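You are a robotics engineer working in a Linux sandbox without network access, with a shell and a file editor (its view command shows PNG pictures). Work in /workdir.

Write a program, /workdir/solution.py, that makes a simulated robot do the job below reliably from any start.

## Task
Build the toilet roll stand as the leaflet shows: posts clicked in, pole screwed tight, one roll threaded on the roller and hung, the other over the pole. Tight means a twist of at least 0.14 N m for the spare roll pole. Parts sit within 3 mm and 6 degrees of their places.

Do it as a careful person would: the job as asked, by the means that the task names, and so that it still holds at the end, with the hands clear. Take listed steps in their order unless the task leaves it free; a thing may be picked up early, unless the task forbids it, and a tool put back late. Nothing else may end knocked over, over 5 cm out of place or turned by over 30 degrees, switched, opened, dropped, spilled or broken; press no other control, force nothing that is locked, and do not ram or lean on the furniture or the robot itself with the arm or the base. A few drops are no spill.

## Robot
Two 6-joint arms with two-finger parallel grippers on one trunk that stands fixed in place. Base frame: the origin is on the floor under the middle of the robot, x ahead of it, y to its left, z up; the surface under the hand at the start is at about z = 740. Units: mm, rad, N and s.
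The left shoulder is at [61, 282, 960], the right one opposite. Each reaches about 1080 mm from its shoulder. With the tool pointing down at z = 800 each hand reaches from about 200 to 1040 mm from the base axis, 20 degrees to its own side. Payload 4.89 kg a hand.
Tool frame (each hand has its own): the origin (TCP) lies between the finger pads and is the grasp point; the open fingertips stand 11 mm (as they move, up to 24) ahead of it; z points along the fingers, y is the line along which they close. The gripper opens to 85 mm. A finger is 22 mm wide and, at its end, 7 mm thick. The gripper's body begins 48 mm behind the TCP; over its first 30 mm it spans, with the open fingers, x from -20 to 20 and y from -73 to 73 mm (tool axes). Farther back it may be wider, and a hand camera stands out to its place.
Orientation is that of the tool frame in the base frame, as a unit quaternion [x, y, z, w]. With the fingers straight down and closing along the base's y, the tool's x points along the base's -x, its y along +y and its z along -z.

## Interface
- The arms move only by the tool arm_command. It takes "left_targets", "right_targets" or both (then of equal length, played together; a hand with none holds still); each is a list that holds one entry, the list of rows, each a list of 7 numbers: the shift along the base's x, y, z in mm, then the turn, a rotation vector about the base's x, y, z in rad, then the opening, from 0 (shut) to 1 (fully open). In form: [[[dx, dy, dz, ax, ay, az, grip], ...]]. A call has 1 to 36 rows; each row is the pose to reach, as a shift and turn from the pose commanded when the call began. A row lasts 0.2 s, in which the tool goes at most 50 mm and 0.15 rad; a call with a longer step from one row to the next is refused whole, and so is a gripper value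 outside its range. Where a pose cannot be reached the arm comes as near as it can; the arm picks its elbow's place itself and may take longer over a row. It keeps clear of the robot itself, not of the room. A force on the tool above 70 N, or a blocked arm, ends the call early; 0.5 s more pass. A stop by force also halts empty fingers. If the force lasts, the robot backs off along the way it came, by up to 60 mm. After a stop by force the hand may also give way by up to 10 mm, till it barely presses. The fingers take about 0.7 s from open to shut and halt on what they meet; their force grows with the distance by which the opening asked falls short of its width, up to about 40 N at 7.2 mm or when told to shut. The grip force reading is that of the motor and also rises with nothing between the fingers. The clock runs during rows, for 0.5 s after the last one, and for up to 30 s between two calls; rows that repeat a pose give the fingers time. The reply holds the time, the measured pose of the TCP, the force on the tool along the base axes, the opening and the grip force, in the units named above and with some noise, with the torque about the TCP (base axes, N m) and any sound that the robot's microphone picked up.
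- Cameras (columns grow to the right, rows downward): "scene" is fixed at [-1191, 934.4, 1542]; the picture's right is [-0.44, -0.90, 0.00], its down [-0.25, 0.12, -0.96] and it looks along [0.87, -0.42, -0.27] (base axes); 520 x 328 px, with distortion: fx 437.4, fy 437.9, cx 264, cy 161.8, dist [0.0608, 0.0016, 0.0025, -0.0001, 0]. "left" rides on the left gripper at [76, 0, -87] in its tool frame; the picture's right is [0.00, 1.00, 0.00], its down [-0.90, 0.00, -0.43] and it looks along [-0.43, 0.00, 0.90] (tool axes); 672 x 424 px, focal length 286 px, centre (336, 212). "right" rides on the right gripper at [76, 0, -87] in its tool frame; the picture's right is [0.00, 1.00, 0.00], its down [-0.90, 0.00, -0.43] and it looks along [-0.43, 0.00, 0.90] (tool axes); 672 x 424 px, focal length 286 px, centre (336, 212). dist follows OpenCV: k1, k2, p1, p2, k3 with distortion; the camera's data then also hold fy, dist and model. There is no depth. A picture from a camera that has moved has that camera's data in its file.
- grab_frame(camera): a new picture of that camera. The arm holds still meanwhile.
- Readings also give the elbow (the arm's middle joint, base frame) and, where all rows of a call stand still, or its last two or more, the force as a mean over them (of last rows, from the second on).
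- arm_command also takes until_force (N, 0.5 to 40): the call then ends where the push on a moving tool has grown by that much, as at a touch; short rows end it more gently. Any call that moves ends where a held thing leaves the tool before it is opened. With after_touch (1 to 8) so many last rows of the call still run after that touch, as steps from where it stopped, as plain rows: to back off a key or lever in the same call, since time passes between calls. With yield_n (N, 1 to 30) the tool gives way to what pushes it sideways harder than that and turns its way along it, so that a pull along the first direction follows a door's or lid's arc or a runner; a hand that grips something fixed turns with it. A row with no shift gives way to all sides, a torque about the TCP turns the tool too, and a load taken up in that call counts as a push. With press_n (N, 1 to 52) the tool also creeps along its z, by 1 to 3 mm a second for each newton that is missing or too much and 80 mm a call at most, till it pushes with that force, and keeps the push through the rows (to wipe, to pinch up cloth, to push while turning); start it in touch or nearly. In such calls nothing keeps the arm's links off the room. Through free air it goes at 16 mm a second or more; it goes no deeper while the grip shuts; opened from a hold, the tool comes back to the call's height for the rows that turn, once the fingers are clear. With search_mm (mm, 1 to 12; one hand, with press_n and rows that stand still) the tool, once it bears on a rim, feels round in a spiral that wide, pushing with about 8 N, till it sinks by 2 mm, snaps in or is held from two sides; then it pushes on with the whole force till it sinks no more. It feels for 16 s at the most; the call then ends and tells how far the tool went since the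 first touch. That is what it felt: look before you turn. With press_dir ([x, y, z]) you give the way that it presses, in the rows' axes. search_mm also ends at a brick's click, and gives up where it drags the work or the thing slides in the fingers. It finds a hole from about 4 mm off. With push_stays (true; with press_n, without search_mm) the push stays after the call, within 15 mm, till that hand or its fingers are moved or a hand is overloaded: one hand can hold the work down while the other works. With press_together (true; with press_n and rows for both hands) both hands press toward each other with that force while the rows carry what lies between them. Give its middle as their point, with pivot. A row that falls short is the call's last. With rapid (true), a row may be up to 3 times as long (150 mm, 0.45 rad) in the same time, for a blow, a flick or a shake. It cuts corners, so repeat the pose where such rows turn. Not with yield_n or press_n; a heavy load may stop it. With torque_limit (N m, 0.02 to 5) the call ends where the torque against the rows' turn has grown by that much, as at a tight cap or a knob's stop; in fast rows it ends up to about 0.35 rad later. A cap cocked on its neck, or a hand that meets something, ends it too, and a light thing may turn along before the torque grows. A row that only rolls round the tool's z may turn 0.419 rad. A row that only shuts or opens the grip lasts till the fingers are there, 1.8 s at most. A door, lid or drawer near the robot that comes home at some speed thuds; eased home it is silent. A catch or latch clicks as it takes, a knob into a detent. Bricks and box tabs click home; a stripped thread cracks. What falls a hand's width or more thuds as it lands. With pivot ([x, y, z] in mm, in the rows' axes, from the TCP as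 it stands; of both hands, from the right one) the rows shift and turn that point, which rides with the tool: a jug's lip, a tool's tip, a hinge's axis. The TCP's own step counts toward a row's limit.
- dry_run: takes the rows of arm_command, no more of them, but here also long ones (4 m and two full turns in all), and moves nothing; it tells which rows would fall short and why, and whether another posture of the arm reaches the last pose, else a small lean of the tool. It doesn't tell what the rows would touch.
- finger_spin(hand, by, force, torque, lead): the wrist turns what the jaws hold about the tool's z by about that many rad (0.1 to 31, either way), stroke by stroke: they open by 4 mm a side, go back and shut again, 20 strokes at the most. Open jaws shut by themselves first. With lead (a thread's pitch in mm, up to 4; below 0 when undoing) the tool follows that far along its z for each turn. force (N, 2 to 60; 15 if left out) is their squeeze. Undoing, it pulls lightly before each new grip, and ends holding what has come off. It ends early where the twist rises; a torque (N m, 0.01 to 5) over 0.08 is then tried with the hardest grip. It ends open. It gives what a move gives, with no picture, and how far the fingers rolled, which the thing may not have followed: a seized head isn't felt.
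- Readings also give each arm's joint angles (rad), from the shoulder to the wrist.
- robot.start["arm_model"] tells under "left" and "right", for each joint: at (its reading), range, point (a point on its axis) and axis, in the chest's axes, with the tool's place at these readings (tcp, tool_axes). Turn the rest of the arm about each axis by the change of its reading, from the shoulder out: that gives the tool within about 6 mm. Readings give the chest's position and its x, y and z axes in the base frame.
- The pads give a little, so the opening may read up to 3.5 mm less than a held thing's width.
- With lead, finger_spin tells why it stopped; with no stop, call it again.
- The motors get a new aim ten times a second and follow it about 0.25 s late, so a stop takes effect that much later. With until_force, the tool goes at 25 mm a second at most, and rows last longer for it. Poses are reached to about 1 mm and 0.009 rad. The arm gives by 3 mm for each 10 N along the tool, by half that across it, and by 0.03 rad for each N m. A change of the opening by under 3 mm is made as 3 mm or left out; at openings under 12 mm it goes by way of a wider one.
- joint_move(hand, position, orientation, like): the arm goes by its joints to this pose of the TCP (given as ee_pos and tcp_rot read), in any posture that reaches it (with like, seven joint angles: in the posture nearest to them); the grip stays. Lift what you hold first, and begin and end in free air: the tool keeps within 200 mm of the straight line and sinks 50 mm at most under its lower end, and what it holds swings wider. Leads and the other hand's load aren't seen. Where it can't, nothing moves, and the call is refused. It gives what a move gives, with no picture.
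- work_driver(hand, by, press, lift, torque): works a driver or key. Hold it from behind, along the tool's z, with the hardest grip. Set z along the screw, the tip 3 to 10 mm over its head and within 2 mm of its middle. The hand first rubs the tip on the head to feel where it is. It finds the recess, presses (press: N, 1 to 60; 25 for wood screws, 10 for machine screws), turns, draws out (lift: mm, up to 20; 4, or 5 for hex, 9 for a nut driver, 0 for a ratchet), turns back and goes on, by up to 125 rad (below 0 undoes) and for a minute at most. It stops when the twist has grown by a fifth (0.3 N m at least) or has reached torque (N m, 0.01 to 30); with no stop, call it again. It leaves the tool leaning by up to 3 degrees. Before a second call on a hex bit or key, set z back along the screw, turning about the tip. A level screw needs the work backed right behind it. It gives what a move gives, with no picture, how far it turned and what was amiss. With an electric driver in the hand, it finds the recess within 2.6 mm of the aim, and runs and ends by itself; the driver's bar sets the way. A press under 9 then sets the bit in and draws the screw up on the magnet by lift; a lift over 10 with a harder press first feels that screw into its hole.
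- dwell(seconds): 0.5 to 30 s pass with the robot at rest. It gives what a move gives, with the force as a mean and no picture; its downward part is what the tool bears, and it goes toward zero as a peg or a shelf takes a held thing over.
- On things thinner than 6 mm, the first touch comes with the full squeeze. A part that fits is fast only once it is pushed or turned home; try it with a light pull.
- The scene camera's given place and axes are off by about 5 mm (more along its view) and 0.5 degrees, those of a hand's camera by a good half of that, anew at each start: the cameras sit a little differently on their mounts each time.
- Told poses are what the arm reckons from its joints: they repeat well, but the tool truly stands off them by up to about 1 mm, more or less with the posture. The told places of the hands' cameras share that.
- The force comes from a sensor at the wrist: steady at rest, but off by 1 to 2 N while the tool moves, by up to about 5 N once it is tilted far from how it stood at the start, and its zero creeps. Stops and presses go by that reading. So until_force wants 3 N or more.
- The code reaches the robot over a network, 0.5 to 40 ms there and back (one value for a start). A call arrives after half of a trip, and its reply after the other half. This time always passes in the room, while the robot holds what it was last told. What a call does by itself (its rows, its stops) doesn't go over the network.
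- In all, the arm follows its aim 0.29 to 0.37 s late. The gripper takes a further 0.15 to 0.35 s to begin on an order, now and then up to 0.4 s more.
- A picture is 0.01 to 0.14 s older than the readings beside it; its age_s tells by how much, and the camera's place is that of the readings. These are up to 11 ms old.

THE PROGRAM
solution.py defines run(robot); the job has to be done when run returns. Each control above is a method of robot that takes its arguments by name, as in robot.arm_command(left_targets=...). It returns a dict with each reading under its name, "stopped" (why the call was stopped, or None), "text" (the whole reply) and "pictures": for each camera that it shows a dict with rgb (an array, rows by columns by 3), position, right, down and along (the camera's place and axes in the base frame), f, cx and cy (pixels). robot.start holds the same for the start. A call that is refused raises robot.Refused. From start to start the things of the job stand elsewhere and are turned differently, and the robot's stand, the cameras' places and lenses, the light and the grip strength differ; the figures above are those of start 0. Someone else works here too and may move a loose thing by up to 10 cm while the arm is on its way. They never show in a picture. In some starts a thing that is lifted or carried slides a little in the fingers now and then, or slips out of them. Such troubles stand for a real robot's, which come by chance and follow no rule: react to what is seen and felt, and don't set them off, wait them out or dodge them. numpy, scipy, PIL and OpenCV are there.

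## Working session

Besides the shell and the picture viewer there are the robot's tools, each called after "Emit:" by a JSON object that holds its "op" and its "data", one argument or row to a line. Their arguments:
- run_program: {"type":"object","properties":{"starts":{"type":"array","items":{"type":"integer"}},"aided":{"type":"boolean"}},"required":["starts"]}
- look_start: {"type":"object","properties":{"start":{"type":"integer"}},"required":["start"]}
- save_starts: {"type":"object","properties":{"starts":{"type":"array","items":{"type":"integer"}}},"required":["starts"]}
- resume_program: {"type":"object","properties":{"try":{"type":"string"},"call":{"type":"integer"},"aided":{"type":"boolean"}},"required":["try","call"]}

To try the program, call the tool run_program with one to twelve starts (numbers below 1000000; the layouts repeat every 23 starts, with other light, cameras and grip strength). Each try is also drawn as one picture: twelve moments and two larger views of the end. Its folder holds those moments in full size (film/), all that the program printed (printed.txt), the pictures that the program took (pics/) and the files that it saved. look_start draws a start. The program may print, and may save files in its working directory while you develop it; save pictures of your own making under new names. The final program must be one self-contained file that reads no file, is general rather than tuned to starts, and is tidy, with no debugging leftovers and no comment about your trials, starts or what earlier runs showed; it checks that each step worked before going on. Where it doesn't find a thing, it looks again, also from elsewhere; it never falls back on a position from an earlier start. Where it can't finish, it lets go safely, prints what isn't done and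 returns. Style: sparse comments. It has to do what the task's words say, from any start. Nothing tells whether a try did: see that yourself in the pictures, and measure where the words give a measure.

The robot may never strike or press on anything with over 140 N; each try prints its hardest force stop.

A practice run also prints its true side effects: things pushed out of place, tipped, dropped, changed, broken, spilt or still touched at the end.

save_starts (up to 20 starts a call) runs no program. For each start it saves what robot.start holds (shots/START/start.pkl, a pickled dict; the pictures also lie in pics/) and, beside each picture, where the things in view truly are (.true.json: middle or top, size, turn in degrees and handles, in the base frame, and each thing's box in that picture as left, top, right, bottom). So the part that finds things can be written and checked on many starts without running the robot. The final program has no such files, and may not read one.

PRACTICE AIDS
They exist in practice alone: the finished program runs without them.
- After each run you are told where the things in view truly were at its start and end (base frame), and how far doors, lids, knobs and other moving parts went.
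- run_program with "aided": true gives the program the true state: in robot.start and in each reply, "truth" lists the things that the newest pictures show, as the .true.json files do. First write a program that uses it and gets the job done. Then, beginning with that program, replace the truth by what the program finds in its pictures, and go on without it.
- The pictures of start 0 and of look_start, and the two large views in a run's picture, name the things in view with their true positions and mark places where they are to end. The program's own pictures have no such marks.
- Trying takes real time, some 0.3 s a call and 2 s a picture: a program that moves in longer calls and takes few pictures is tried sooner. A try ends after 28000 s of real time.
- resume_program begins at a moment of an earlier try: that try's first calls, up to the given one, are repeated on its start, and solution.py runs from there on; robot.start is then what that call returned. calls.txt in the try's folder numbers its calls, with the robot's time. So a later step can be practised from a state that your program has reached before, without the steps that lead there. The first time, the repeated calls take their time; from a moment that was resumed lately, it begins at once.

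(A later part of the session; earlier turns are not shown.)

```bash
cd /workdir && wc -l src/*.py && cat tools/mk.sh && awk 'length>120 {print FILENAME": "FNR}' src/*.py
```

```text
   600 src/a_geom.py
    56 src/b_arms.py
   368 src/c_vision.py
   889 src/d_job.py
   103 src/dev.py
   107 src/dev_truth.py
  2123 total
# mk.sh [dev [drop]] : builds solution.py
cd /workdir; cat src/a_geom.py src/b_arms.py src/c_vision.py src/d_job.py > solution.py
if [ "$1" = dev ]; then sed "s/^DROP=0/DROP=${2:-0}/" src/dev.py >> solution.py; fi
python -m pyflakes solution.py 2>/dev/null | head; python -c "import ast;ast.parse(open('solution.py').read())"
src/c_vision.py: 332
src/d_job.py: 284
src/d_job.py: 289
src/d_job.py: 347
src/d_job.py: 489
src/dev.py: 5
src/dev.py: 19
src/dev.py: 21
src/dev.py: 32
src/dev.py: 34
src/dev.py: 36
src/dev.py: 43
src/dev.py: 47
src/dev.py: 89
src/dev.py: 91
src/dev_truth.py: 5
src/dev_truth.py: 31
src/dev_truth.py: 32
src/dev_truth.py: 36
src/dev_truth.py: 43
src/dev_truth.py: 53
src/dev_truth.py: 57
src/dev_truth.py: 68
src/dev_truth.py: 80
src/dev_truth.py: 81
src/dev_truth.py: 88
src/dev_truth.py: 91
src/dev_truth.py: 101
```

```bash
cd /workdir && cat src/d_job.py | head -520
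```

```text
# ---------------------------------------------------------------- moving, looking, handling

# parts: each held thing with its pose in the tool frame. origin: the tool's pose where it took them up.
Hold = namedtuple('Hold', 'hand width parts origin')
CAMERA_AT = np.array([76.0, 0.0, -87.0])
ANY = Plan(None, None, None, 0.0)


def parked(hand):
    return pose([400, 520 * SIDE[hand], 1080], frame(-Z, -X))


def reaches_into(rod, roll):
    points = to_local(roll.T, rod.surface)
    return ((abs(points[:, 2]) < ROLL_HALF) & (np.hypot(points[:, 0], points[:, 1]) < CORE)).any()


class Mover:
    """Moves the hands, and what they hold, among the things on the table."""

    def __init__(self, robot):
        self.arms = Arms(robot)
        self.cameras = {hand: Camera() for hand in SIDE}
        self.things, self.close_ups = [], []
        self.hold = self.table = None

    @property
    def base(self):
        return self.all('base')[0]

    def all(self, kind):
        return [thing for thing in self.things if thing.kind == kind]

    def loose(self, kind):
        return [thing for thing in self.all(kind) if not thing.fitted]

    def others(self, *parts):
        parts += tuple(self.hold.parts) if self.hold else ()
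        return [thing for thing in self.things if thing not in parts]

    def on_table(self, point, margin):
        return all(lo + margin < point[k] < hi - margin for k, (lo, hi) in enumerate(self.table))

    def load(self, hand):
        if self.hold and self.hold.hand == hand:
            return np.vstack([to_world(T, part.skin) for part, T in self.hold.parts.items()])
        return None

    def track(self):
        """Follows the held parts and notices when they are gone."""
        if self.hold:
            hand, width, parts, _ = self.hold
            for part, T in parts.items():
                part.T = self.arms.tool(hand) @ T
            if self.arms.width(hand) < width - 5 or 'left the tool' in (self.arms.reading['stopped'] or ''):
                self.hold = None
                for part in parts:
                    part.lost = True
                raise Setback(f'the {next(iter(parts)).kind} slipped out of the fingers')

    def move(self, hand, goal, step=30.0, **options):
        stopped = self.arms.move(hand, goal, step, **options)
        self.track()
        if stopped and not options.get('until_force'):
            raise Setback(f'the {hand} arm was {stopped}')
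        return stopped

    def shift(self, hand, way, step=30.0, **options):
        return self.move(hand, shifted(self.arms.tool(hand), way), step, **options)

    def go(self, hand, goal, opening=None):
        """Travels to the goal on a free path, with the other arm out of the way."""
        other = 'left' if hand == 'right' else 'right'
        if gap(goal, parked(hand))[0] > 1 and gap(self.arms.tool(other), parked(other))[0] > 30:
            self.go(other, parked(other))
        load = self.load(hand)
        width = max(self.arms.width(hand), opening or 0)
        legs = route(hand, self.arms.tool(hand), goal, width, self.others(), load)
        if legs is None:
            raise Setback(f'no free path for the {hand} arm')
        for stop, winding in legs:
            self.move(hand, stop, 42.0 if load is None else 24.0, winding=winding)
        if opening is not None:
            self.arms.fingers(hand, opening)
        if not close(self.arms.tool(hand), goal, 2.5, 0.02):
            self.move(hand, goal)


class Finder(Mover):
    """Keeps the places of the things up to date with the hands' cameras."""

    def look(self, hand):
        self.arms.stay(hand)
        self.track()
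        picture = self.arms.robot.grab_frame(camera=hand)['pictures'][hand]
        return View(picture, self.arms.tool(hand), self.cameras[hand], self.arms.width(hand))

    def look_at(self, point, distance, slant, hands=SIDE, seen=(), spin=None):
        """A view of the point from about `slant` off the vertical, with the wrist turned to about `spin`."""
        turns = np.array([leaning(0 * Z, Z, way, tilt * DEG, 85, ahead)[:3, :3]
                          for tilt in (0, 15, 30, 45) for way in around(16) for ahead in (False, True)])
        rays = turns @ unit(np.array([-0.25, 0, 0.97]))
        poses = np.array([pose(point - distance * ray - R @ CAMERA_AT, R) for R, ray in zip(turns, rays)])
        ranked = []
        for hand in hands:
            slack, spins, _ = posture(hand, poses)
            costs = strain(slack) / 4 + abs(np.arccos(-rays[:, 2]) - slant)
            costs += abs(spins) / 8 if spin is None else abs(spins - spin)
            costs += np.linalg.norm(poses[:, :3, 3] - self.arms.tool(hand)[:3, 3], axis=1) / 2000
            ranked += [(cost, hand, i) for i, cost in enumerate(costs) if np.isfinite(cost)]
        screens = [thing for thing in self.others(*seen) if thing.kind != 'base' and thing.distance(point) > 0]
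        for margin, (_, hand, i) in itertools.product((25, 2, -np.inf), sorted(ranked)):
            sight = point - np.linspace(20, distance, 16)[:, None] * rays[i]
            if distance_to(sight, screens).min() > margin and clearance(hand, poses[i:i + 1], 85, self.things)[0] > 20:
                self.go(hand, poses[i], 85)
                return self.look(hand)
        if distance > 500:
            raise Setback('there is no place to look from')
        return self.look_at(point, distance + 100, slant, hands, seen, spin)

    def look_closely(self, part, spot):
        slants = (0.35, 0.8) if part.kind == 'pole' else (0.0, 0.65)
        self.close_ups = [self.look_at(spot, 200 + min(part.size, 100), slant, seen=(part,)) for slant in slants]
        return self.close_ups

    def sweep(self, again=False):
        """Views of the whole table."""
        views = []
        for hand, ys in (('left', (380, 60)), ('right', (-540, -220))):
            for x, z, tilt, y in ((640, 1060, 5, ys[0]), (830, 1040, 20, ys[0]), (830, 1040, 20, ys[1]),
                                  (640, 1060, 5, ys[1])):
                at = np.array([x, y, z]) + again * np.array([40, 130 * SIDE[hand], 20])
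                self.go(hand, pose(at, turn(-(tilt + 8 * again) * DEG * Y) @ frame(-Z, -X)), 85)
                views.append(self.look(hand))
        return views

    def collect(self, kinds, views):
        """Adds the things of these kinds to the known ones; looks again if parts are missing."""
        for kind in kinds:
            count, needed = PARTS.get(kind, 1), kind in PARTS or kind == 'base'
            for again in (False, True):
                views += self.sweep(again) if again else []
                for thing in detect(kind, views, self.things, self.table, [kind in ('post', 'roller')], count + 2):
                    if len(self.all(kind)) < count and thing.support > 0.28 and apart(thing, self.things):
                        self.things.append(thing)
                if len(self.all(kind)) == count or not needed:
                    break
            else:
                raise Setback(f'a {kind} is nowhere to be seen')

    def survey(self):
        """Finds the table and all on it, and calibrates the cameras on the large things."""
        self.things, views = [], self.sweep()
        for camera in self.cameras.values():
            camera.learn([view for view in views if view.source is camera])
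        self.table = find_table(views)
        self.collect(('roll', 'base', 'leaflet', 'pole'), views)
        for hand, (spin, slant, distance) in itertools.product(
                ('right', 'left'), ((0, 0.6, 260), (1.7, 0.2, 300), (-1.7, 0.2, 300))):
            point = self.base.at + 70 * unit((shoulder(hand) - self.base.at) * [1, 1, 0])
            views.append(self.look_at(point, distance, slant, [hand], spin=spin))
        calibrate(self.all('roll') + [self.base], views)
        self.things = self.all('roll') + self.all('leaflet')
        self.collect(('base', 'pole', 'rack', 'rosette', 'post', 'roller', 'rest'), views)
        roller = self.all('roller')[0]
        cradle = Thing('rest', resting('rest', roller.at[:2], roller.yaw))
        if not self.all('rest') and self.refit(cradle, self.look_closely(roller, roller.at), 6):
            self.things.append(cradle)

    def place(self, thing, T):
        """Notes a thing's new pose; what is fitted to the base goes along with it."""
        for part in self.things:
            if part.fitted and thing.kind == 'base':
                part.T = T @ np.linalg.inv(thing.T) @ part.T
        thing.T = T

    def inspect(self, part):
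        """Finds the part: where it is thought to be, near there, or anywhere on the table."""
        others, reach = self.others(part), part.size + 125
        attitudes = (False, True) if part.kind in ('rosette', 'pole', 'roll') else (part.kind != 'base',)

        def guesses():
            yield Thing(part.kind, part.T)
            for again in (False, True):
                found = detect(part.kind, self.sweep(again), others, self.table, attitudes, 4)
                yield from [thing for i, thing in enumerate(found) if apart(thing, others + found[:i])][:3]

        for guess in guesses():
            for _ in range(3):
                spot = guess.middle
                area = [(spot[k] - reach, spot[k] + reach) for k in (0, 1)]
                guess = detect(part.kind, self.look_closely(part, spot), others, area, attitudes, 2, guess)[0]
                if guess.support < SURE[part.kind] - 0.1:
                    break
                if np.linalg.norm((guess.middle - spot)[:2]) < 35:
                    if guess.support < SURE[part.kind]:
                        break
                    self.place(part, guess.T)
                    part.leaning = guess.leaning
                    return
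        raise Setback(f'a {part.kind} is nowhere to be seen')

    def sighted(self, thing, views, play, doubt=0.05):
        """The thing's pose, if the views show it within about `play` of where it is thought to be."""
        twin, others = Thing(thing.kind, thing.T), [other for other in self.things if other is not thing]
        return twin.T if fit(twin, views, others, sliding(twin, play, 0.1)) > SURE[thing.kind] - doubt else None

    def refit(self, thing, views, play, doubt=0.05):
        T = self.sighted(thing, views, play, doubt)
        if T is not None:
            self.place(thing, T)
        return T is not None

    def unmoved(self, thing, view):
        T = self.sighted(thing, [view], 5)
        return T is not None and gap(T, thing.T)[0] < 5

    def confirm(self, part, hand):
        """Whether a last look shows the part where the close look found it."""
        view = self.look(hand)
        return self.unmoved(part, view) and self.refit(part, self.close_ups + [view], 2)


class Handler(Finder):
    """Takes parts up and sets them down."""

    def pick(self, part, plan):
        """Takes the part and lifts it; False if a last look shows that the plan no longer fits."""
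        hand, grip, planned = plan.hand, plan.grip, part.T
        self.go(hand, backed(grip_pose(part.T, grip), STAND_OFF), grip.opening)
        if not self.confirm(part, hand):
            self.inspect(part)
            if np.linalg.norm(part.at - planned[:3, 3]) > 4 or abs(part.axis @ planned[:3, 2]) < 0.99:
                return False
            self.place(part, shifted(planned, part.at - planned[:3, 3]))
            self.go(hand, backed(grip_pose(part.T, grip), STAND_OFF), grip.opening)
        tool = grip_pose(part.T, grip)
        self.move(hand, backed(tool, 45))
        self.move(hand, tool, 4.0, until_force=5)
        if gap(self.arms.tool(hand), tool)[0] < 2.5:
            width = self.arms.fingers(hand, 0)
            if abs(width - grip.width) < 4:
                self.hold, part.handled = Hold(hand, width, {part: np.linalg.inv(grip.G)}, tool), True
                self.shift(hand, LIFT * Z, 8.0)
                return True
        part.lost = part.handled = True
        self.let_go(hand, grip.opening)
        raise Setback(f'the fingers missed the {part.kind}')

    def let_go(self, hand, opening=None):
        self.track()
        opening = opening or self.hold.width + 14
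        self.hold = None
        self.arms.fingers(hand, opening)
        self.move(hand, backed(self.arms.tool(hand), RETREAT), 12.0)

    def tool_for(self, part, T):
        return T @ np.linalg.inv(self.hold.parts[part])

    def lower(self, part, goal, free, force=4.0, beyond=4.0):
        """Lowers the held part, slowly from `free` above the goal, till it touches; returns its height then."""
        hand, tool = self.hold.hand, self.tool_for(part, goal)
        if not self.move(hand, shifted(tool, free * Z), 4.0, until_force=force + 2):
            self.move(hand, shifted(tool, -beyond * Z), 1.5, until_force=force)
        return part.at[2] - goal[2, 3]

    def put_down(self, part, goal):
        self.go(self.hold.hand, shifted(self.tool_for(part, goal), LIFT * Z))
        self.lower(part, goal, 15, beyond=15.0)
        self.let_go(self.hold.hand)
        part.T, part.leaning, part.put_back = goal, False, False

    def free_places(self, part, toppled):
        """Resting poses on the bare table, the handiest first."""
        (x0, x1), (y0, y1) = self.table
        model = Thing(part.kind, resting(part.kind, (0, 0), 0, toppled))
        reach = np.linalg.norm(model.surface[:, :2], axis=1).max()
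        edge = reach + (60 if model.lying and part.kind == 'roll' else 20)
        spots = grid((x0 + edge, x1 - edge), (y0 + edge, y1 - edge), TABLE + 8, 30).reshape(-1, 3)
        room = distance_to(spots, self.others(part), 200) - reach
        radius = np.min([np.linalg.norm((spots - shoulder(hand))[:, :2], axis=1) for hand in SIDE], axis=0)
        order = np.argsort(np.linalg.norm(spots - part.at, axis=1) / 4 + abs(radius - 730) / 2 - np.minimum(room, 70) * 2)
        taken = []
        for spot in spots[order][room[order] > 12]:
            if all(np.linalg.norm(spot - other) > 55 for other in taken):
                taken.append(spot)
                yield [resting(part.kind, spot[:2], yaw, toppled) for yaw in np.arange(12 if model.lying else 1) * np.pi / 6]

    def plan_staging(self, part, rate, toppled, ignoring=()):
        """A move of the part to a free place for which `rate` has a plan."""
        grips, others = moving_grips(part), self.others(part, *ignoring)
        for places in itertools.islice(self.free_places(part, toppled), 20):
            plans = [(rate(Thing(part.kind, T)), T) for T in places]
            best = None
            for onward, T in sorted((pair for pair in plans if pair[0]), key=lambda pair: pair[0].cost)[:4]:
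                plan = plan_move(part, grips, set_downs(part, T), LIFT, others)
                if plan and (not best or plan.cost + onward.cost < best.cost):
                    best = plan._replace(cost=plan.cost + onward.cost)
            if best:
                return best
        return None

    def stage(self, part, rate, toppled):
        """Sets the part down where `rate` has a plan for it; else moves a neighbour away or rakes the part out."""
        def away(thing):
            return np.linalg.norm(thing.at - part.at) > 280 and ANY

        mover, plan = part, self.plan_staging(part, rate, toppled)
        near = [thing for thing in self.others(part) if thing.kind in PARTS and not thing.fitted and not away(thing)]
        if not plan and near and self.plan_staging(part, rate, toppled, near):
            for mover in sorted(near, key=lambda thing: distance_to(part.surface, [thing], 300).min()):
                if self.plan_staging(mover, away, mover.lying):
                    self.inspect(mover)
                    plan = self.plan_staging(mover, away, mover.lying)
                    break
        if not plan:
            for roll in near:
                if part.kind == 'roller' and roll.kind == 'roll' and roll.lying and reaches_into(part, roll):
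                    return self.draw_out(part, roll)
            self.rake(part)
        elif self.pick(mover, plan):
            self.put_down(mover, plan.goal)

    def rakes(self, part):
        """Yields cost, hand and the tool's poses for drawing a low part along with the shut fingertips."""
        station, radius = {'rosette': (8, 8), 'post': (14, 8), 'pole': (105, 12), 'roller': (20, BARREL)}[part.kind]
        top, others = part.at + station * part.axis + radius * Z, self.others(part)
        ways = [sign * unit(np.cross(Z, part.axis)) for sign in (1, -1)] if part.lying else around(12)
        for way, distance in itertools.product(ways, (60, 30)):
            end = part.middle + distance * way
            room = [distance_to(part.surface + share * distance * way, others, 30).min() for share in (0.5, 1)]
            if min(room) < -1 or not self.on_table(end, 60):
                continue
            remote = min(np.linalg.norm(end - shoulder(hand)) for hand in SIDE)
            shapes = np.array(list(itertools.product((0, 0.4, -0.4, 0.8, -0.8), np.array([0, 25, 40, 52, 62]) * DEG,
                                                     (0, 1), (4, 9), range(6, 45, 4))))
            starts = np.array([leaning(top - behind * way - depth * Z, Z, turn(skew * Z) @ -way, tilt, 0, ahead)
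                               for skew, tilt, ahead, depth, behind in shapes])
            ends = shifted(starts, (distance + shapes[:, 4:] - 6) * way)
            for hand in SIDE:
                costs = strain(np.minimum(posture(hand, starts)[0], posture(hand, shifted(starts, 40 * Z))[0]))
                costs += abs(shapes) @ [1, 0.5, 0, -0.1, 0.03] + remote / 40 - room[1] / 15
                for i in np.argsort(costs)[:np.isfinite(costs).sum()]:
                    poses = np.array([shifted(starts[i], 40 * Z), starts[i], ends[i], shifted(ends[i], 40 * Z)])
                    if clearance(hand, poses[:2], 0, [part]).min() > 0.5 and clearance(hand, poses, 0, others).min() > 1.5:
                        yield costs[i], hand, poses
                        break

    def rake(self, part):
        low = part.kind == 'rosette' or (part.kind != 'roll' and part.lying)
        options = list(self.rakes(part)) if low else []
        if not options:
            raise Setback(f'there is no way to take the {part.kind}')
        _, hand, (above, start, end, _) = min(options, key=lambda option: option[0])
        self.go(hand, above, 0)
        self.move(hand, start, 3.0, until_force=5)
        self.shift(hand, (end - start)[:3, 3], 4.0, until_force=15)
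        part.T = shifted(part.T, (self.arms.tool(hand) - start)[:3, 3] * [0.7, 0.7, 0])
        self.shift(hand, 40 * Z, 8.0)

    def fetch(self, parts, planner):
        """Takes one of the parts in a grip for which the planner has a goal; returns the part and its plan."""
        def direct(part):
            touching = distance_to(part.surface, self.others(part)).min() < 2
            askew = touching or part.leaning or part.put_back or part.middle[2] > TABLE + 14
            return None if askew and part.kind in ('post', 'roller') else planner(part, self.others(part))

        def ease(part):
            plan = direct(part)
            return not part.handled, plan.cost if plan else 100 + part.at[0]

        part = min(parts, key=ease)
        for _ in range(8):
            self.inspect(part)
            plan = direct(part)
            if not plan:
                self.stage(part, lambda moved: planner(moved, self.others(part)), part.lying and part.kind != 'roll')
            elif self.pick(part, plan):
                return part, plan
        raise Setback(f'the {part.kind} could not be taken')

    def clear_hands(self):
        """Puts back what is held, and draws the hands away from the work."""
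        if self.hold:
            hand, _, parts, origin = self.hold
            self.shift(hand, 15 * Z, 5.0)
            part = next(iter(parts))
            self.put_down(part, origin @ parts[part])
            part.put_back = True
        for hand in SIDE:
            if self.arms.tool(hand)[2, 3] < 1000:
                self.arms.fingers(hand, max(self.arms.width(hand) + 12, 36))
                for _ in range(2):
                    if not self.arms.move(hand, backed(self.arms.tool(hand), 40), 8.0):
                        break

    def landed(self, parts):
        """Whether parts that slipped over their places have dropped into them."""
        if any(part.home is None or np.linalg.norm((part.at - part.home[:3, 3])[:2]) > 25 for part in parts):
            return False
        for part in parts:
            part.T = part.home
        part = parts[0]
        return self.refit(part, self.look_closely(part, part.middle), 11 if part.kind == 'roll' else 3, doubt=-0.05)

    def draw_out(self, roller, roll):
        """Feels for the roller at the ends of the lying roll, draws it out and lets it down."""
        options = []
        for out, hand in itertools.product((roll.axis, -roll.axis), SIDE):
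            tool = leaning(roll.at + (ROLL_HALF + 25) * out - 17 * Z, Z, -out, 12 * DEG, 23, False)
            poses = np.array([backed(tool, STAND_OFF)] + [shifted(tool, d * out) for d in (0, 50, 100, 150)])
            cost = strain(posture(hand, poses)[0].min()) - 2 * np.sign((roller.at - roll.at) @ out)
            if np.isfinite(cost) and clearance(hand, poses, 45, self.others(roller, roll)).min() > 3:
                options.append((cost, hand, poses))
        for _, hand, (above, tool, *_, clear) in sorted(options, key=lambda option: option[0]):
            self.go(hand, above, 45)
            self.move(hand, tool, 4.0, until_force=5)
            if self.arms.fingers(hand, 0) > 3:
                self.arms.move(hand, shifted(clear, 4 * Z), 5.0, until_force=12)
                self.arms.shift(hand, -36 * Z, 4.0, until_force=4)
                roller.T = resting('roller', self.arms.tool(hand)[:2, 3] - (clear - tool)[:2, 3] / 3, roll.yaw)
                return self.let_go(hand, 45)
            self.let_go(hand, 45)

    def recover(self):
        """Frees the hands and finds what has gone astray."""
        self.clear_hands()
        strays = sorted((part for part in self.things if part.lost), key=lambda part: part.kind == 'roller')
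        if strays and self.landed(strays):
            for part in strays:
                part.fitted, part.lost, part.leaning = True, False, False
            return
        for part in strays:
            part.T, part.fitted, part.home = propped(Thing(part.kind, part.T), []).T, False, None
        for part in strays:
            if part.kind == 'roller' and strays[0].kind == 'roll' and strays[0].lying:
                self.draw_out(part, strays[0])
            self.inspect(part)
        for part in strays:
            part.lost = False


# ---------------------------------------------------------------- the job

SPARE_RELEASE = POLE_HEIGHT + 3 + 14 - ROLL_HALF
BALL_GRIP = 147.0
SHALLOW = ((0, 14), (22, 14))
ROLLER_RELEASE, ROLL_SHORT = 20.0, 8.0
RINGS = [0 * X] + [radius * way for radius, count in ((1.8, 6), (3.8, 10)) for way in around(count)]


def seat(base, kind, x=0.0):
    """Where a part belongs on the base."""
    middle = sum(SOCKETS) / 2
    return base @ {'rosette': pose([x, 0, 0]), 'post': pose([x, 0, POST_SEAT]), 'pole': pose([STUD, 0, 0]),
                   'roller': pose([middle, 0, ROLLER_SEAT], frame(X, Z)),
                   'hung': pose([middle, 0, ROLLER_SEAT + BARREL - CORE], frame(X, Z)),
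                   'spare': pose([STUD, 0, ROLL_HALF])}[kind]


def within_reach(base):
    """Whether the arms can do every step with the base at this pose."""
    standing = Thing('pole', pose())
    steps = [('rosette', rosette_grips()[::6], seat(base, 'rosette', x), 35) for x in SOCKETS]
    steps += [('post', post_grips(), seat(base, 'post', x), 35) for x in SOCKETS]
    steps += [('pole', pole_grips(standing)[:1], seat(base, 'pole'), 40),
              ('roller', roller_grips(), seat(base, 'roller'), 90),
              ('roll', roll_grips(SHALLOW)[::5], shifted(seat(base, 'pole'), SPARE_RELEASE * Z), 95)]
    for kind, grips, goal, rise in steps:
        places = (alike(kind, goal)[:, None] @ np.array([grip.G for grip in grips])).reshape(-1, 4, 4)
        places = places[(abs(places[:, 2, 1]) < 0.12) & (places[:, 2, 2] < -0.3)]
        if not any((np.minimum(posture(hand, places)[0], posture(hand, shifted(places, rise * Z))[0]) > 0.12).any()
                   for hand in SIDE):
            return False
    return True


class Job(Handler):
    def hover(self, part, goal, rise):
        """Brings the held part over its goal on the base; returns the goal as a look from there gives it."""
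        base, relative = self.base, np.linalg.inv(self.base.T) @ goal
        self.go(self.hold.hand, shifted(self.tool_for(part, goal), rise * Z))
        seen = self.sighted(base, [self.look(self.hold.hand)], 2.5)
        if seen is None or gap(seen @ relative, goal)[0] > 4:
            base.lost = True
            raise Setback('the base is not where it was')
        self.place(base, moved(base.T, np.r_[seen[:3, 3] - base.at, rotvec(seen[:3, :3] @ base.T[:3, :3].T)] / 2, base.at))
        return base.T @ relative

    def release(self, part, T, opening=None):
        """Lets the part go at its place, and makes sure that it stays there."""
        hand = self.hold.hand
        self.let_go(hand, opening)
        part.T = T
        if not self.refit(part, [self.look(hand)], 3) and not self.refit(part, self.look_closely(part, part.middle), 3):
            part.lost = True
            raise Setback(f'the {part.kind} did not stay in its place')
        part.T, part.fitted, part.leaning = T, True, False

    def bring_base_near(self):
        base = self.base
        for _ in range(5):
            if within_reach(base.T):
                return
            ways = [sign * base.T[:3, k] for k in (0, 1) for sign in (1, -1)]
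            pulls = [(distance + 8, way) for distance in range(5, 160, 5) for way in ways if way[0] < 0.3]
            distance, way = next(((d, w) for d, w in pulls if within_reach(shifted(base.T, (d - 8) * w))), (0, X))
            if not distance:
                break
            path = [Thing('base', shifted(base.T, d * way)) for d in spaced(0, distance, 30)]

            def room(thing):
                return distance_to(thing.surface, path).min()

            blocking = [thing for thing in self.things if thing.kind in PARTS and room(thing) < 4]
            if blocking:
                self.inspect(blocking[0])
                self.stage(blocking[0], lambda moved: room(moved) > 30 and ANY, blocking[0].lying)
```

```bash
cd /workdir && sed -n 520,889p src/d_job.py
```

```text
                self.stage(blocking[0], lambda moved: room(moved) > 30 and ANY, blocking[0].lying)
            else:
                self.drag_base(way, distance)
        raise Setback('the base is out of reach')

    def drag_base(self, way, distance):
        base, options = self.base, []
        for x, tilt, k, sense, ahead in itertools.product(SOCKETS, (0, 20, 35), (0, 1), (1, -1), (False, True)):
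            toward, width = sense * base.T[:3, k], (20, 16)[k]
            corner = to_world(base.T, np.array([[x, 0, 3.0]]))[0] - lead(tilt * DEG, 12) * toward
            tool = leaning(corner, Z, toward, tilt * DEG, width, ahead)
            poses = np.array([tool, backed(tool, STAND_OFF), shifted(tool, distance * way)])
            for hand in SIDE:
                cost = strain(posture(hand, poses)[0].min()) + tilt * DEG + 2 * abs(toward @ way) + (x < -50) * 3
                if np.isfinite(cost) and clearance(hand, poses, 40, self.others(base)).min() > 5:
                    options.append((cost, hand, width, np.linalg.inv(base.T) @ tool))
        if not options:
            raise Setback('there is no way to take hold of the base')
        _, hand, width, G = min(options, key=lambda option: option[0])
        self.go(hand, backed(base.T @ G, STAND_OFF), 40)
        if self.refit(base, [self.look(hand)], 2.5):
            self.move(hand, backed(base.T @ G, 30))
            self.move(hand, base.T @ G, 4.0, until_force=5)
            if abs(self.arms.fingers(hand, 0) - width) < 4:
                self.arms.shift(hand, distance * way, 5.0, until_force=35)
                base.T = shifted(base.T, (self.arms.tool(hand) - base.T @ G)[:3, 3] * [1, 1, 0])
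            self.let_go(hand, 40)
        self.inspect(base)

    def fit_rosette(self, x):
        part, plan = self.fetch(self.loose('rosette'), lambda part, others: plan_move(
            part, rosette_grips(), alike('rosette', seat(self.base.T, 'rosette', x)), 35, others))
        goal = self.hover(part, plan.goal, 35)
        for offset in RINGS:
            if self.lower(part, shifted(goal, offset), SOCKET_TOP + 5) < 9:
                return self.release(part, goal)
            self.shift(plan.hand, 5 * Z, 5.0)
        raise Setback('the rosette does not go over its socket')

    def fit_post(self, x):
        def standing():
            return [post for post in self.all('post') if post.fitted and abs(to_local(self.base.T, post.at)[0] - x) < 9]

        if not standing():
            self.set_post(x)
        if 'snap' not in self.arms.heard:
            self.click_post(standing()[0])

    def set_post(self, x):
        part, plan = self.fetch(self.loose('post'), lambda part, others: plan_move(
            part, post_grips(), alike('post', seat(self.base.T, 'post', x)), 35, others))
        part.home, self.arms.heard = plan.goal, ''
        goal = self.hover(part, plan.goal, 35)
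        for offset in ((0, 0), (2.2, 0), (-2.2, 0), (0, 1.8), (0, -1.8), (4.4, 0), (-4.4, 0)):
            aim = shifted(goal, goal[:3, :2] @ offset)
            if self.lower(part, aim, 22, force=8) > 6:
                self.wiggle(part)
            if part.at[2] - goal[2, 3] < 6:
                return self.release(part, goal, 38)
            self.shift(plan.hand, 6 * Z, 6.0)
        raise Setback('the post does not enter its socket')

    def wiggle(self, part):
        """Turns the held part to and fro about the vertical under a light push, so that its peg finds the slot."""
        hand, tool = self.hold.hand, self.arms.tool(self.hold.hand)
        angles = np.interp(np.arange(1, 25), (0, 6, 18, 24), (0, 10, -10, 0)) * DEG
        self.arms.play(hand, np.array([turned(tool, a * Z, part.at) for a in angles]), press_n=5, press_dir=[0, 0, -1])
        self.track()

    def click_post(self, post):
        """Presses on both prongs with the fingertips till the snap is heard."""
        top, options = shifted(post.T, 51 * Z), []
        for tilt, sense, ahead in itertools.product(np.array([0, 15, 30, 42]) * DEG, (1, -1), (False, True)):
            way = sense * top[:3, 0]
            tool = leaning(top[:3, 3] - (0 if tilt else 11) * way, Z, way, tilt, 13, ahead)
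            poses = np.array([shifted(tool, d * Z) for d in (5, 25)])
            for hand in SIDE:
                cost = strain(posture(hand, poses)[0].min()) + 2 * tilt + 0.3 * ahead
                if np.isfinite(cost) and clearance(hand, poses, 13, self.things).min() > 3:
                    options.append((cost, hand, tool))
        if not options:
            raise Setback('there is no way to press on the post')
        _, hand, tool = min(options, key=lambda option: option[0])
        self.go(hand, shifted(tool, 25 * Z), 13)
        if not self.move(hand, shifted(tool, -5 * Z), 2.0, until_force=5):
            post.lost, post.home = True, None
            raise Setback('the post is not in its socket')
        for force in (20, 30, 40, 52):
            self.arms.stay(hand, 8, press_n=force, press_dir=[0, 0, -1])
            if 'snap' in self.arms.heard:
                break
        self.shift(hand, 45 * Z, 8.0)
        if 'snap' not in self.arms.heard:
            raise Setback('the post did not click')

    def fit_pole(self):
        if self.loose('pole'):
            self.set_pole()
        self.screw_pole()

    def set_pole(self):
        part, plan = self.fetch(self.loose('pole'), lambda part, others: plan_move(
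            part, pole_grips(part), alike('pole', seat(self.base.T, 'pole')), 45, others))
        part.home, origin = shifted(plan.goal, 5 * Z), self.hold.origin
        for rack in self.all('rack'):
            if rack.distance(part.at - LIFT * Z) < 5:
                self.hold = self.hold._replace(origin=shifted(origin, (rack.at - part.at) * [0.5, 0.5, 0]))
        goal = self.hover(part, plan.goal, 45)
        self.feel_foot(part, shifted(goal, 24 * self.base.T[:3, 1]))
        for offset in RINGS:
            if self.lower(part, shifted(goal, offset), STUD_TOP + 6) < 9:
                self.arms.fingers(plan.hand, self.hold.width + 6)
                return self.release(part, shifted(goal, 5 * Z), 50)
            self.shift(plan.hand, 5 * Z, 5.0)
        raise Setback('the pole does not go onto its stud')

    def feel_foot(self, part, T):
        """Stands the held part on the base at T, to learn how far it has slid in the fingers."""
        hand = self.hold.hand
        self.move(hand, shifted(self.tool_for(part, T), 45 * Z), 8.0)
        slid = self.lower(part, T, 8)
        self.hold.parts[part] = np.linalg.inv(self.arms.tool(hand)) @ shifted(part.T, -slid * Z)
        self.shift(hand, 28 * Z, 8.0)

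    def screw_pole(self):
        pole = self.all('pole')[0]
        hand = min(SIDE, key=lambda hand: np.linalg.norm(pole.at - shoulder(hand)))
        tool = pose(pole.at + BALL_GRIP * Z, frame(-Z, shoulder(hand) - pole.at))
        self.go(hand, backed(tool, 40), 60)
        self.move(hand, tool, 4.0, until_force=5)
        tight = False
        for _ in range(5):
            self.arms.call('finger_spin', hand=hand, by=12.5, force=30, torque=0.25, lead=1.25)
            tight = 'rose to the torque' in self.arms.reading['text']
            if tight or self.arms.width(hand) < 20:
                break
        self.arms.asked[hand] = 0
        self.let_go(hand, 50)
        if not tight:
            pole.lost, pole.home = True, None
            raise Setback('the pole does not tighten')
        views = self.look_closely(pole, pole.middle)
        self.refit(self.base, views, 2.5)
        twin = Thing('pole', seat(self.base.T, 'pole'))
        fit(twin, views, self.others(pole), np.eye(6)[:3] * [[1], [1], [5]])
        pole.T = shifted(seat(self.base.T, 'pole'), (twin.at[2] - BASE_TOP) * Z)
        if pole.at[2] > BASE_TOP + 3:
            raise Setback('the pole is not screwed home')

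    def threading(self, hand, grip, roll, others):
        """The cost and the tool's poses before and after the roller has gone through the lying roll; or None."""
        options = []
        for sense in (1, -1):
            end = pose(roll.at + Z, frame(sense * roll.axis, Z)) @ grip.G
            inward = unit((roll.at - end[:3, 3]) * [1, 1, 0])
            end = shifted(end, -ROLL_SHORT * inward)
            poses = np.array([shifted(end, -d * inward) for d in (0, 45, 90, 135)] + [shifted(end, 35 * Z)])
            load = to_world(np.linalg.inv(grip.G), SKINS['roller'])
            cost = strain(posture(hand, poses)[0].min())
            safe = self.on_table(roll.at + 130 * inward, 80)
            if safe and np.isfinite(cost) and clearance(hand, poses, grip.width, others, load).min() > 8:
                options.append((cost, poses[3], end))
        return min(options, key=lambda option: option[0], default=None)

    def lay_roll(self, roller, goals):
        """Lays a roll on its side where a hand that can hang the roller can also thread it."""
        grip = roller_grips()[0]
        hands = [hand for hand in SIDE if (posture(hand, shifted(goals[[0, 24]] @ grip.G, 70 * Z))[0] > 0.05).any()]
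        roll = min(self.loose('roll'), key=lambda roll: (not roll.lying, roll.at[0]))

        def threadable(moved):
            ways = [self.threading(hand, grip, moved, self.others(roll, roller)) for hand in hands]
            return min((ANY._replace(cost=way[0]) for way in ways if way), key=lambda plan: plan.cost, default=None)

        for _ in range(5):
            self.inspect(roll)
            if roll.lying and not roll.leaning and threadable(roll):
                return roll
            self.stage(roll, threadable, True)
        raise Setback('no roll could be laid on its side')

    def thread(self, roll, before, end):
        """Passes the held roller through the lying roll and lifts both."""
        hand = self.hold.hand
        self.go(hand, before)
        roll.lost = True
        self.move(hand, end, 4.0, until_force=5)
        self.hold.parts[roll], roll.lost = np.linalg.inv(shifted(self.arms.tool(hand), 8 * Z)) @ roll.T, False
        self.shift(hand, 35 * Z, 5.0)

    def unthread(self, roll, before, end):
        hand = self.hold.hand
        self.shift(hand, 20 * Z, 5.0)
        self.go(hand, shifted(end, 35 * Z))
        self.move(hand, end, 3.0, until_force=5)
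        del self.hold.parts[roll]
        roll.lost = True
        self.move(hand, before, 5.0)

    def lower_into_forks(self, roller, roll, goal):
        """The roll passes between the posts first; then the roller is moved along to its own place."""
        hand = self.hold.hand
        if not self.unmoved(roll, self.look(hand)):
            raise Setback('the roll is not on the roller')
        inward = unit((goal[:3, 3] - self.tool_for(roller, goal)[:3, 3]) * [1, 1, 0])
        goal = shifted(self.hover(roller, shifted(goal, -ROLL_SHORT * inward), 68), ROLL_SHORT * inward)
        self.move(hand, shifted(self.tool_for(roller, goal), 9 * Z - ROLL_SHORT * inward), 3.0, until_force=4)
        for offset in (1.2, -1.3, 3.5, -4) if roller.at[2] < goal[2, 3] + 12 else ():
            if self.lower(roller, shifted(goal, offset * inward), 9, force=3, beyond=0) < 2.6:
                self.let_go(hand, 36)
                roller.T, roll.T = roller.home, shifted(roll.home, ROLL_SHORT * inward)
                return
            self.shift(hand, 5 * Z, 5.0)
        raise Setback('the roller does not go between the forks')

    def fit_hung(self):
        if self.loose('roller'):
            self.hang_roll()
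        self.centre('hung')

    def hang_roll(self):
        roller = self.all('roller')[0]
        goals = alike('roller', shifted(seat(self.base.T, 'roller'), ROLLER_RELEASE * Z))
        roll = self.lay_roll(roller, goals)
        _, plan = self.fetch([roller], lambda part, others: plan_move(
            part, roller_grips(), goals, 70, others,
            extra=lambda hand, grip: self.threading(hand, grip, roll, self.others(roll, roller))))
        _, before, end = self.threading(plan.hand, plan.grip, roll, self.others(roll))
        self.thread(roll, before, end)
        roller.home, roll.home = seat(self.base.T, 'roller'), seat(self.base.T, 'hung')
        try:
            self.lower_into_forks(roller, roll, plan.goal)
        except Setback:
            if self.hold:
                self.unthread(roll, before, end)
            raise
        if not self.refit(roll, self.look_closely(roll, roll.at), 6):
            roll.lost = roller.lost = True
            raise Setback('the roll does not hang in the forks')
        roller.fitted = roll.fitted = True

    def fit_spare(self):
        if self.loose('roll'):
            self.set_spare()
        self.centre('spare')

    def set_spare(self):
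        pole = self.all('pole')[0]
        goals = alike('roll', shifted(seat(self.base.T, 'pole'), SPARE_RELEASE * Z))
        roll, plan = self.fetch(self.loose('roll'), lambda part, others: plan_move(
            part, roll_grips(SHALLOW), goals, 95, [thing for thing in others if thing is not pole]))
        roll.home = seat(self.base.T, 'spare')
        goal = self.hover(roll, plan.goal, 95)
        for offset in RINGS[:7]:
            self.move(plan.hand, shifted(self.tool_for(roll, goal), 95 * Z + 3 * offset), 8.0)
            self.move(plan.hand, shifted(self.tool_for(roll, goal), 3 * offset), 4.0, until_force=4)
            if roll.at[2] < goal[2, 3] + 20:
                break
            self.shift(plan.hand, 8 * Z, 8.0)
        else:
            raise Setback('the spare roll does not go over the pole')
        self.let_go(plan.hand)
        roll.T = roll.home
        if not self.refit(roll, self.look_closely(roll, roll.at), 11):
            roll.lost = True
            raise Setback('the spare roll did not stay over the pole')
        roll.fitted = True

    def centre(self, kind, tolerance=1.1):
        roll = min(self.all('roll'), key=lambda roll: np.linalg.norm(roll.at - seat(self.base.T, kind)[:3, 3]))
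        for attempt in range(7):
            hands = sorted(SIDE, key=lambda hand: np.linalg.norm(self.arms.tool(hand)[:3, 3] - roll.at))
            views = [self.look_at(roll.at, 270, slant, [hand], (roll,))
                     for hand, slant in ((hands[0], 0.5), (hands[0], 0.0), (hands[1], 0.0))]
            if not (self.refit(self.base, views, 2.5) and self.refit(roll, views, 9)):
                raise Setback(f'the {kind} roll is not at its place')
            miss = (seat(self.base.T, kind)[:3, 3] - roll.at) * [1, 1, 0]
            slack = tolerance + 0.2 * attempt
            if kind == 'hung':
                along = self.base.T[:3, 0] * (miss @ self.base.T[:3, 0])
                swung = np.linalg.norm(along) < slack < np.linalg.norm(miss) - 0.7
                miss = 2 * (miss - along) if swung and any(self.pushes(roll, miss - along)) else along
            if np.linalg.norm(miss) < slack:
                return
            self.nudge(roll, miss)
        raise Setback(f'the {kind} roll is not in the middle')

    def pushes(self, roll, miss):
        """Yields cost, hand and the tool's poses for pushing the roll by `miss` with the side of the shut fingers."""
        way = unit(miss)
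        target, points = Thing('roll', shifted(roll.T, miss)), hand_balls(0)[0]
        for tilt, sense, ahead in itertools.product((0, 12, 24, 34), (1, -1), (False, True)):
            height = 62 - 1.2 * tilt if sense > 0 else 62 + tilt
            if roll.lying:
                height = 75 + 36 * abs(way @ roll.axis)
            tool = leaning([*(target.at - 100 * way)[:2], BASE_TOP + height], Z, sense * way, tilt * DEG, 0, ahead)
            fingers = to_world(tool, np.vstack([spaced(points[i], points[i] - 40 * Z, 1.0) for i in (0, 20)]))
            for _ in range(12):
                advance = target.distance(fingers).min()
                tool, fingers = shifted(tool, advance * way), fingers + advance * way
            start = shifted(tool, -miss - 6 * way)
            poses = np.array([tool, start, backed(start, 45)])
            for hand in SIDE:
                cost = strain(posture(hand, poses)[0].min()) + tilt * DEG * (1 if sense > 0 else 3)
                if (np.isfinite(cost) and clearance(hand, poses, 0, self.others(roll)).min() > 3
                        and clearance(hand, poses[1:], 0, [roll]).min() > 2.5):
                    yield cost, hand, poses

    def nudge(self, roll, miss):
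        """Pushes the roll by `miss`, or, where there is no room for that, by as much of it as can be done."""
        for angle in np.array([0, 15, -15, 30, -30, 45, -45, 60, -60][:1 if roll.lying else None]) * DEG:
            share = np.cos(angle) * turn(angle * Z) @ miss
            options = list(self.pushes(roll, share))
            if options:
                break
        else:
            raise Setback('there is no way to push the roll')
        _, hand, (tool, start, above) = min(options, key=lambda option: option[0])
        self.go(hand, above, 0)
        self.move(hand, start, 4.0, until_force=5)
        self.move(hand, tool, 1.0, until_force=6)
        roll.T = shifted(roll.T, share)
        self.move(hand, start, 5.0)
        self.move(hand, above, 12.0)

    def steps(self):
        yield 'finding the parts', self.survey
        yield 'drawing the base within reach', self.bring_base_near
        sockets = sorted(SOCKETS, key=lambda x: -seat(self.base.T, 'post', x)[0, 3])
        for x in sockets:
            yield 'a rosette', functools.partial(self.fit_rosette, x)
        for x in sockets:
            yield 'a post', functools.partial(self.fit_post, x)
        yield 'the pole', self.fit_pole
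        yield 'the hung roll', self.fit_hung
        yield 'the spare roll', self.fit_spare
        yield 'the last check', functools.partial(self.centre, 'hung', 2.0)

    def persist(self, step):
        """Tries a step till it works; returns the last setback if it doesn't."""
        setback = None
        for _ in range(10):
            try:
                if setback:
                    self.recover()
                step()
                return None
            except Setback as why:
                setback = why
                self.report(why)
        return setback

    def report(self, why):
        print(f'Trying again: {why}.')

    def build(self):
        for name, step in self.steps():
            setback = self.persist(step)
            if setback:
                print(f'Not done: {name} and all that follows, as {setback}.')
                self.persist(self.clear_hands)
                break
        else:
            print('The stand is built.')
        for hand in SIDE:
            self.persist(lambda: self.go(hand, parked(hand)))


def run(robot):
    Job(robot).build()
```

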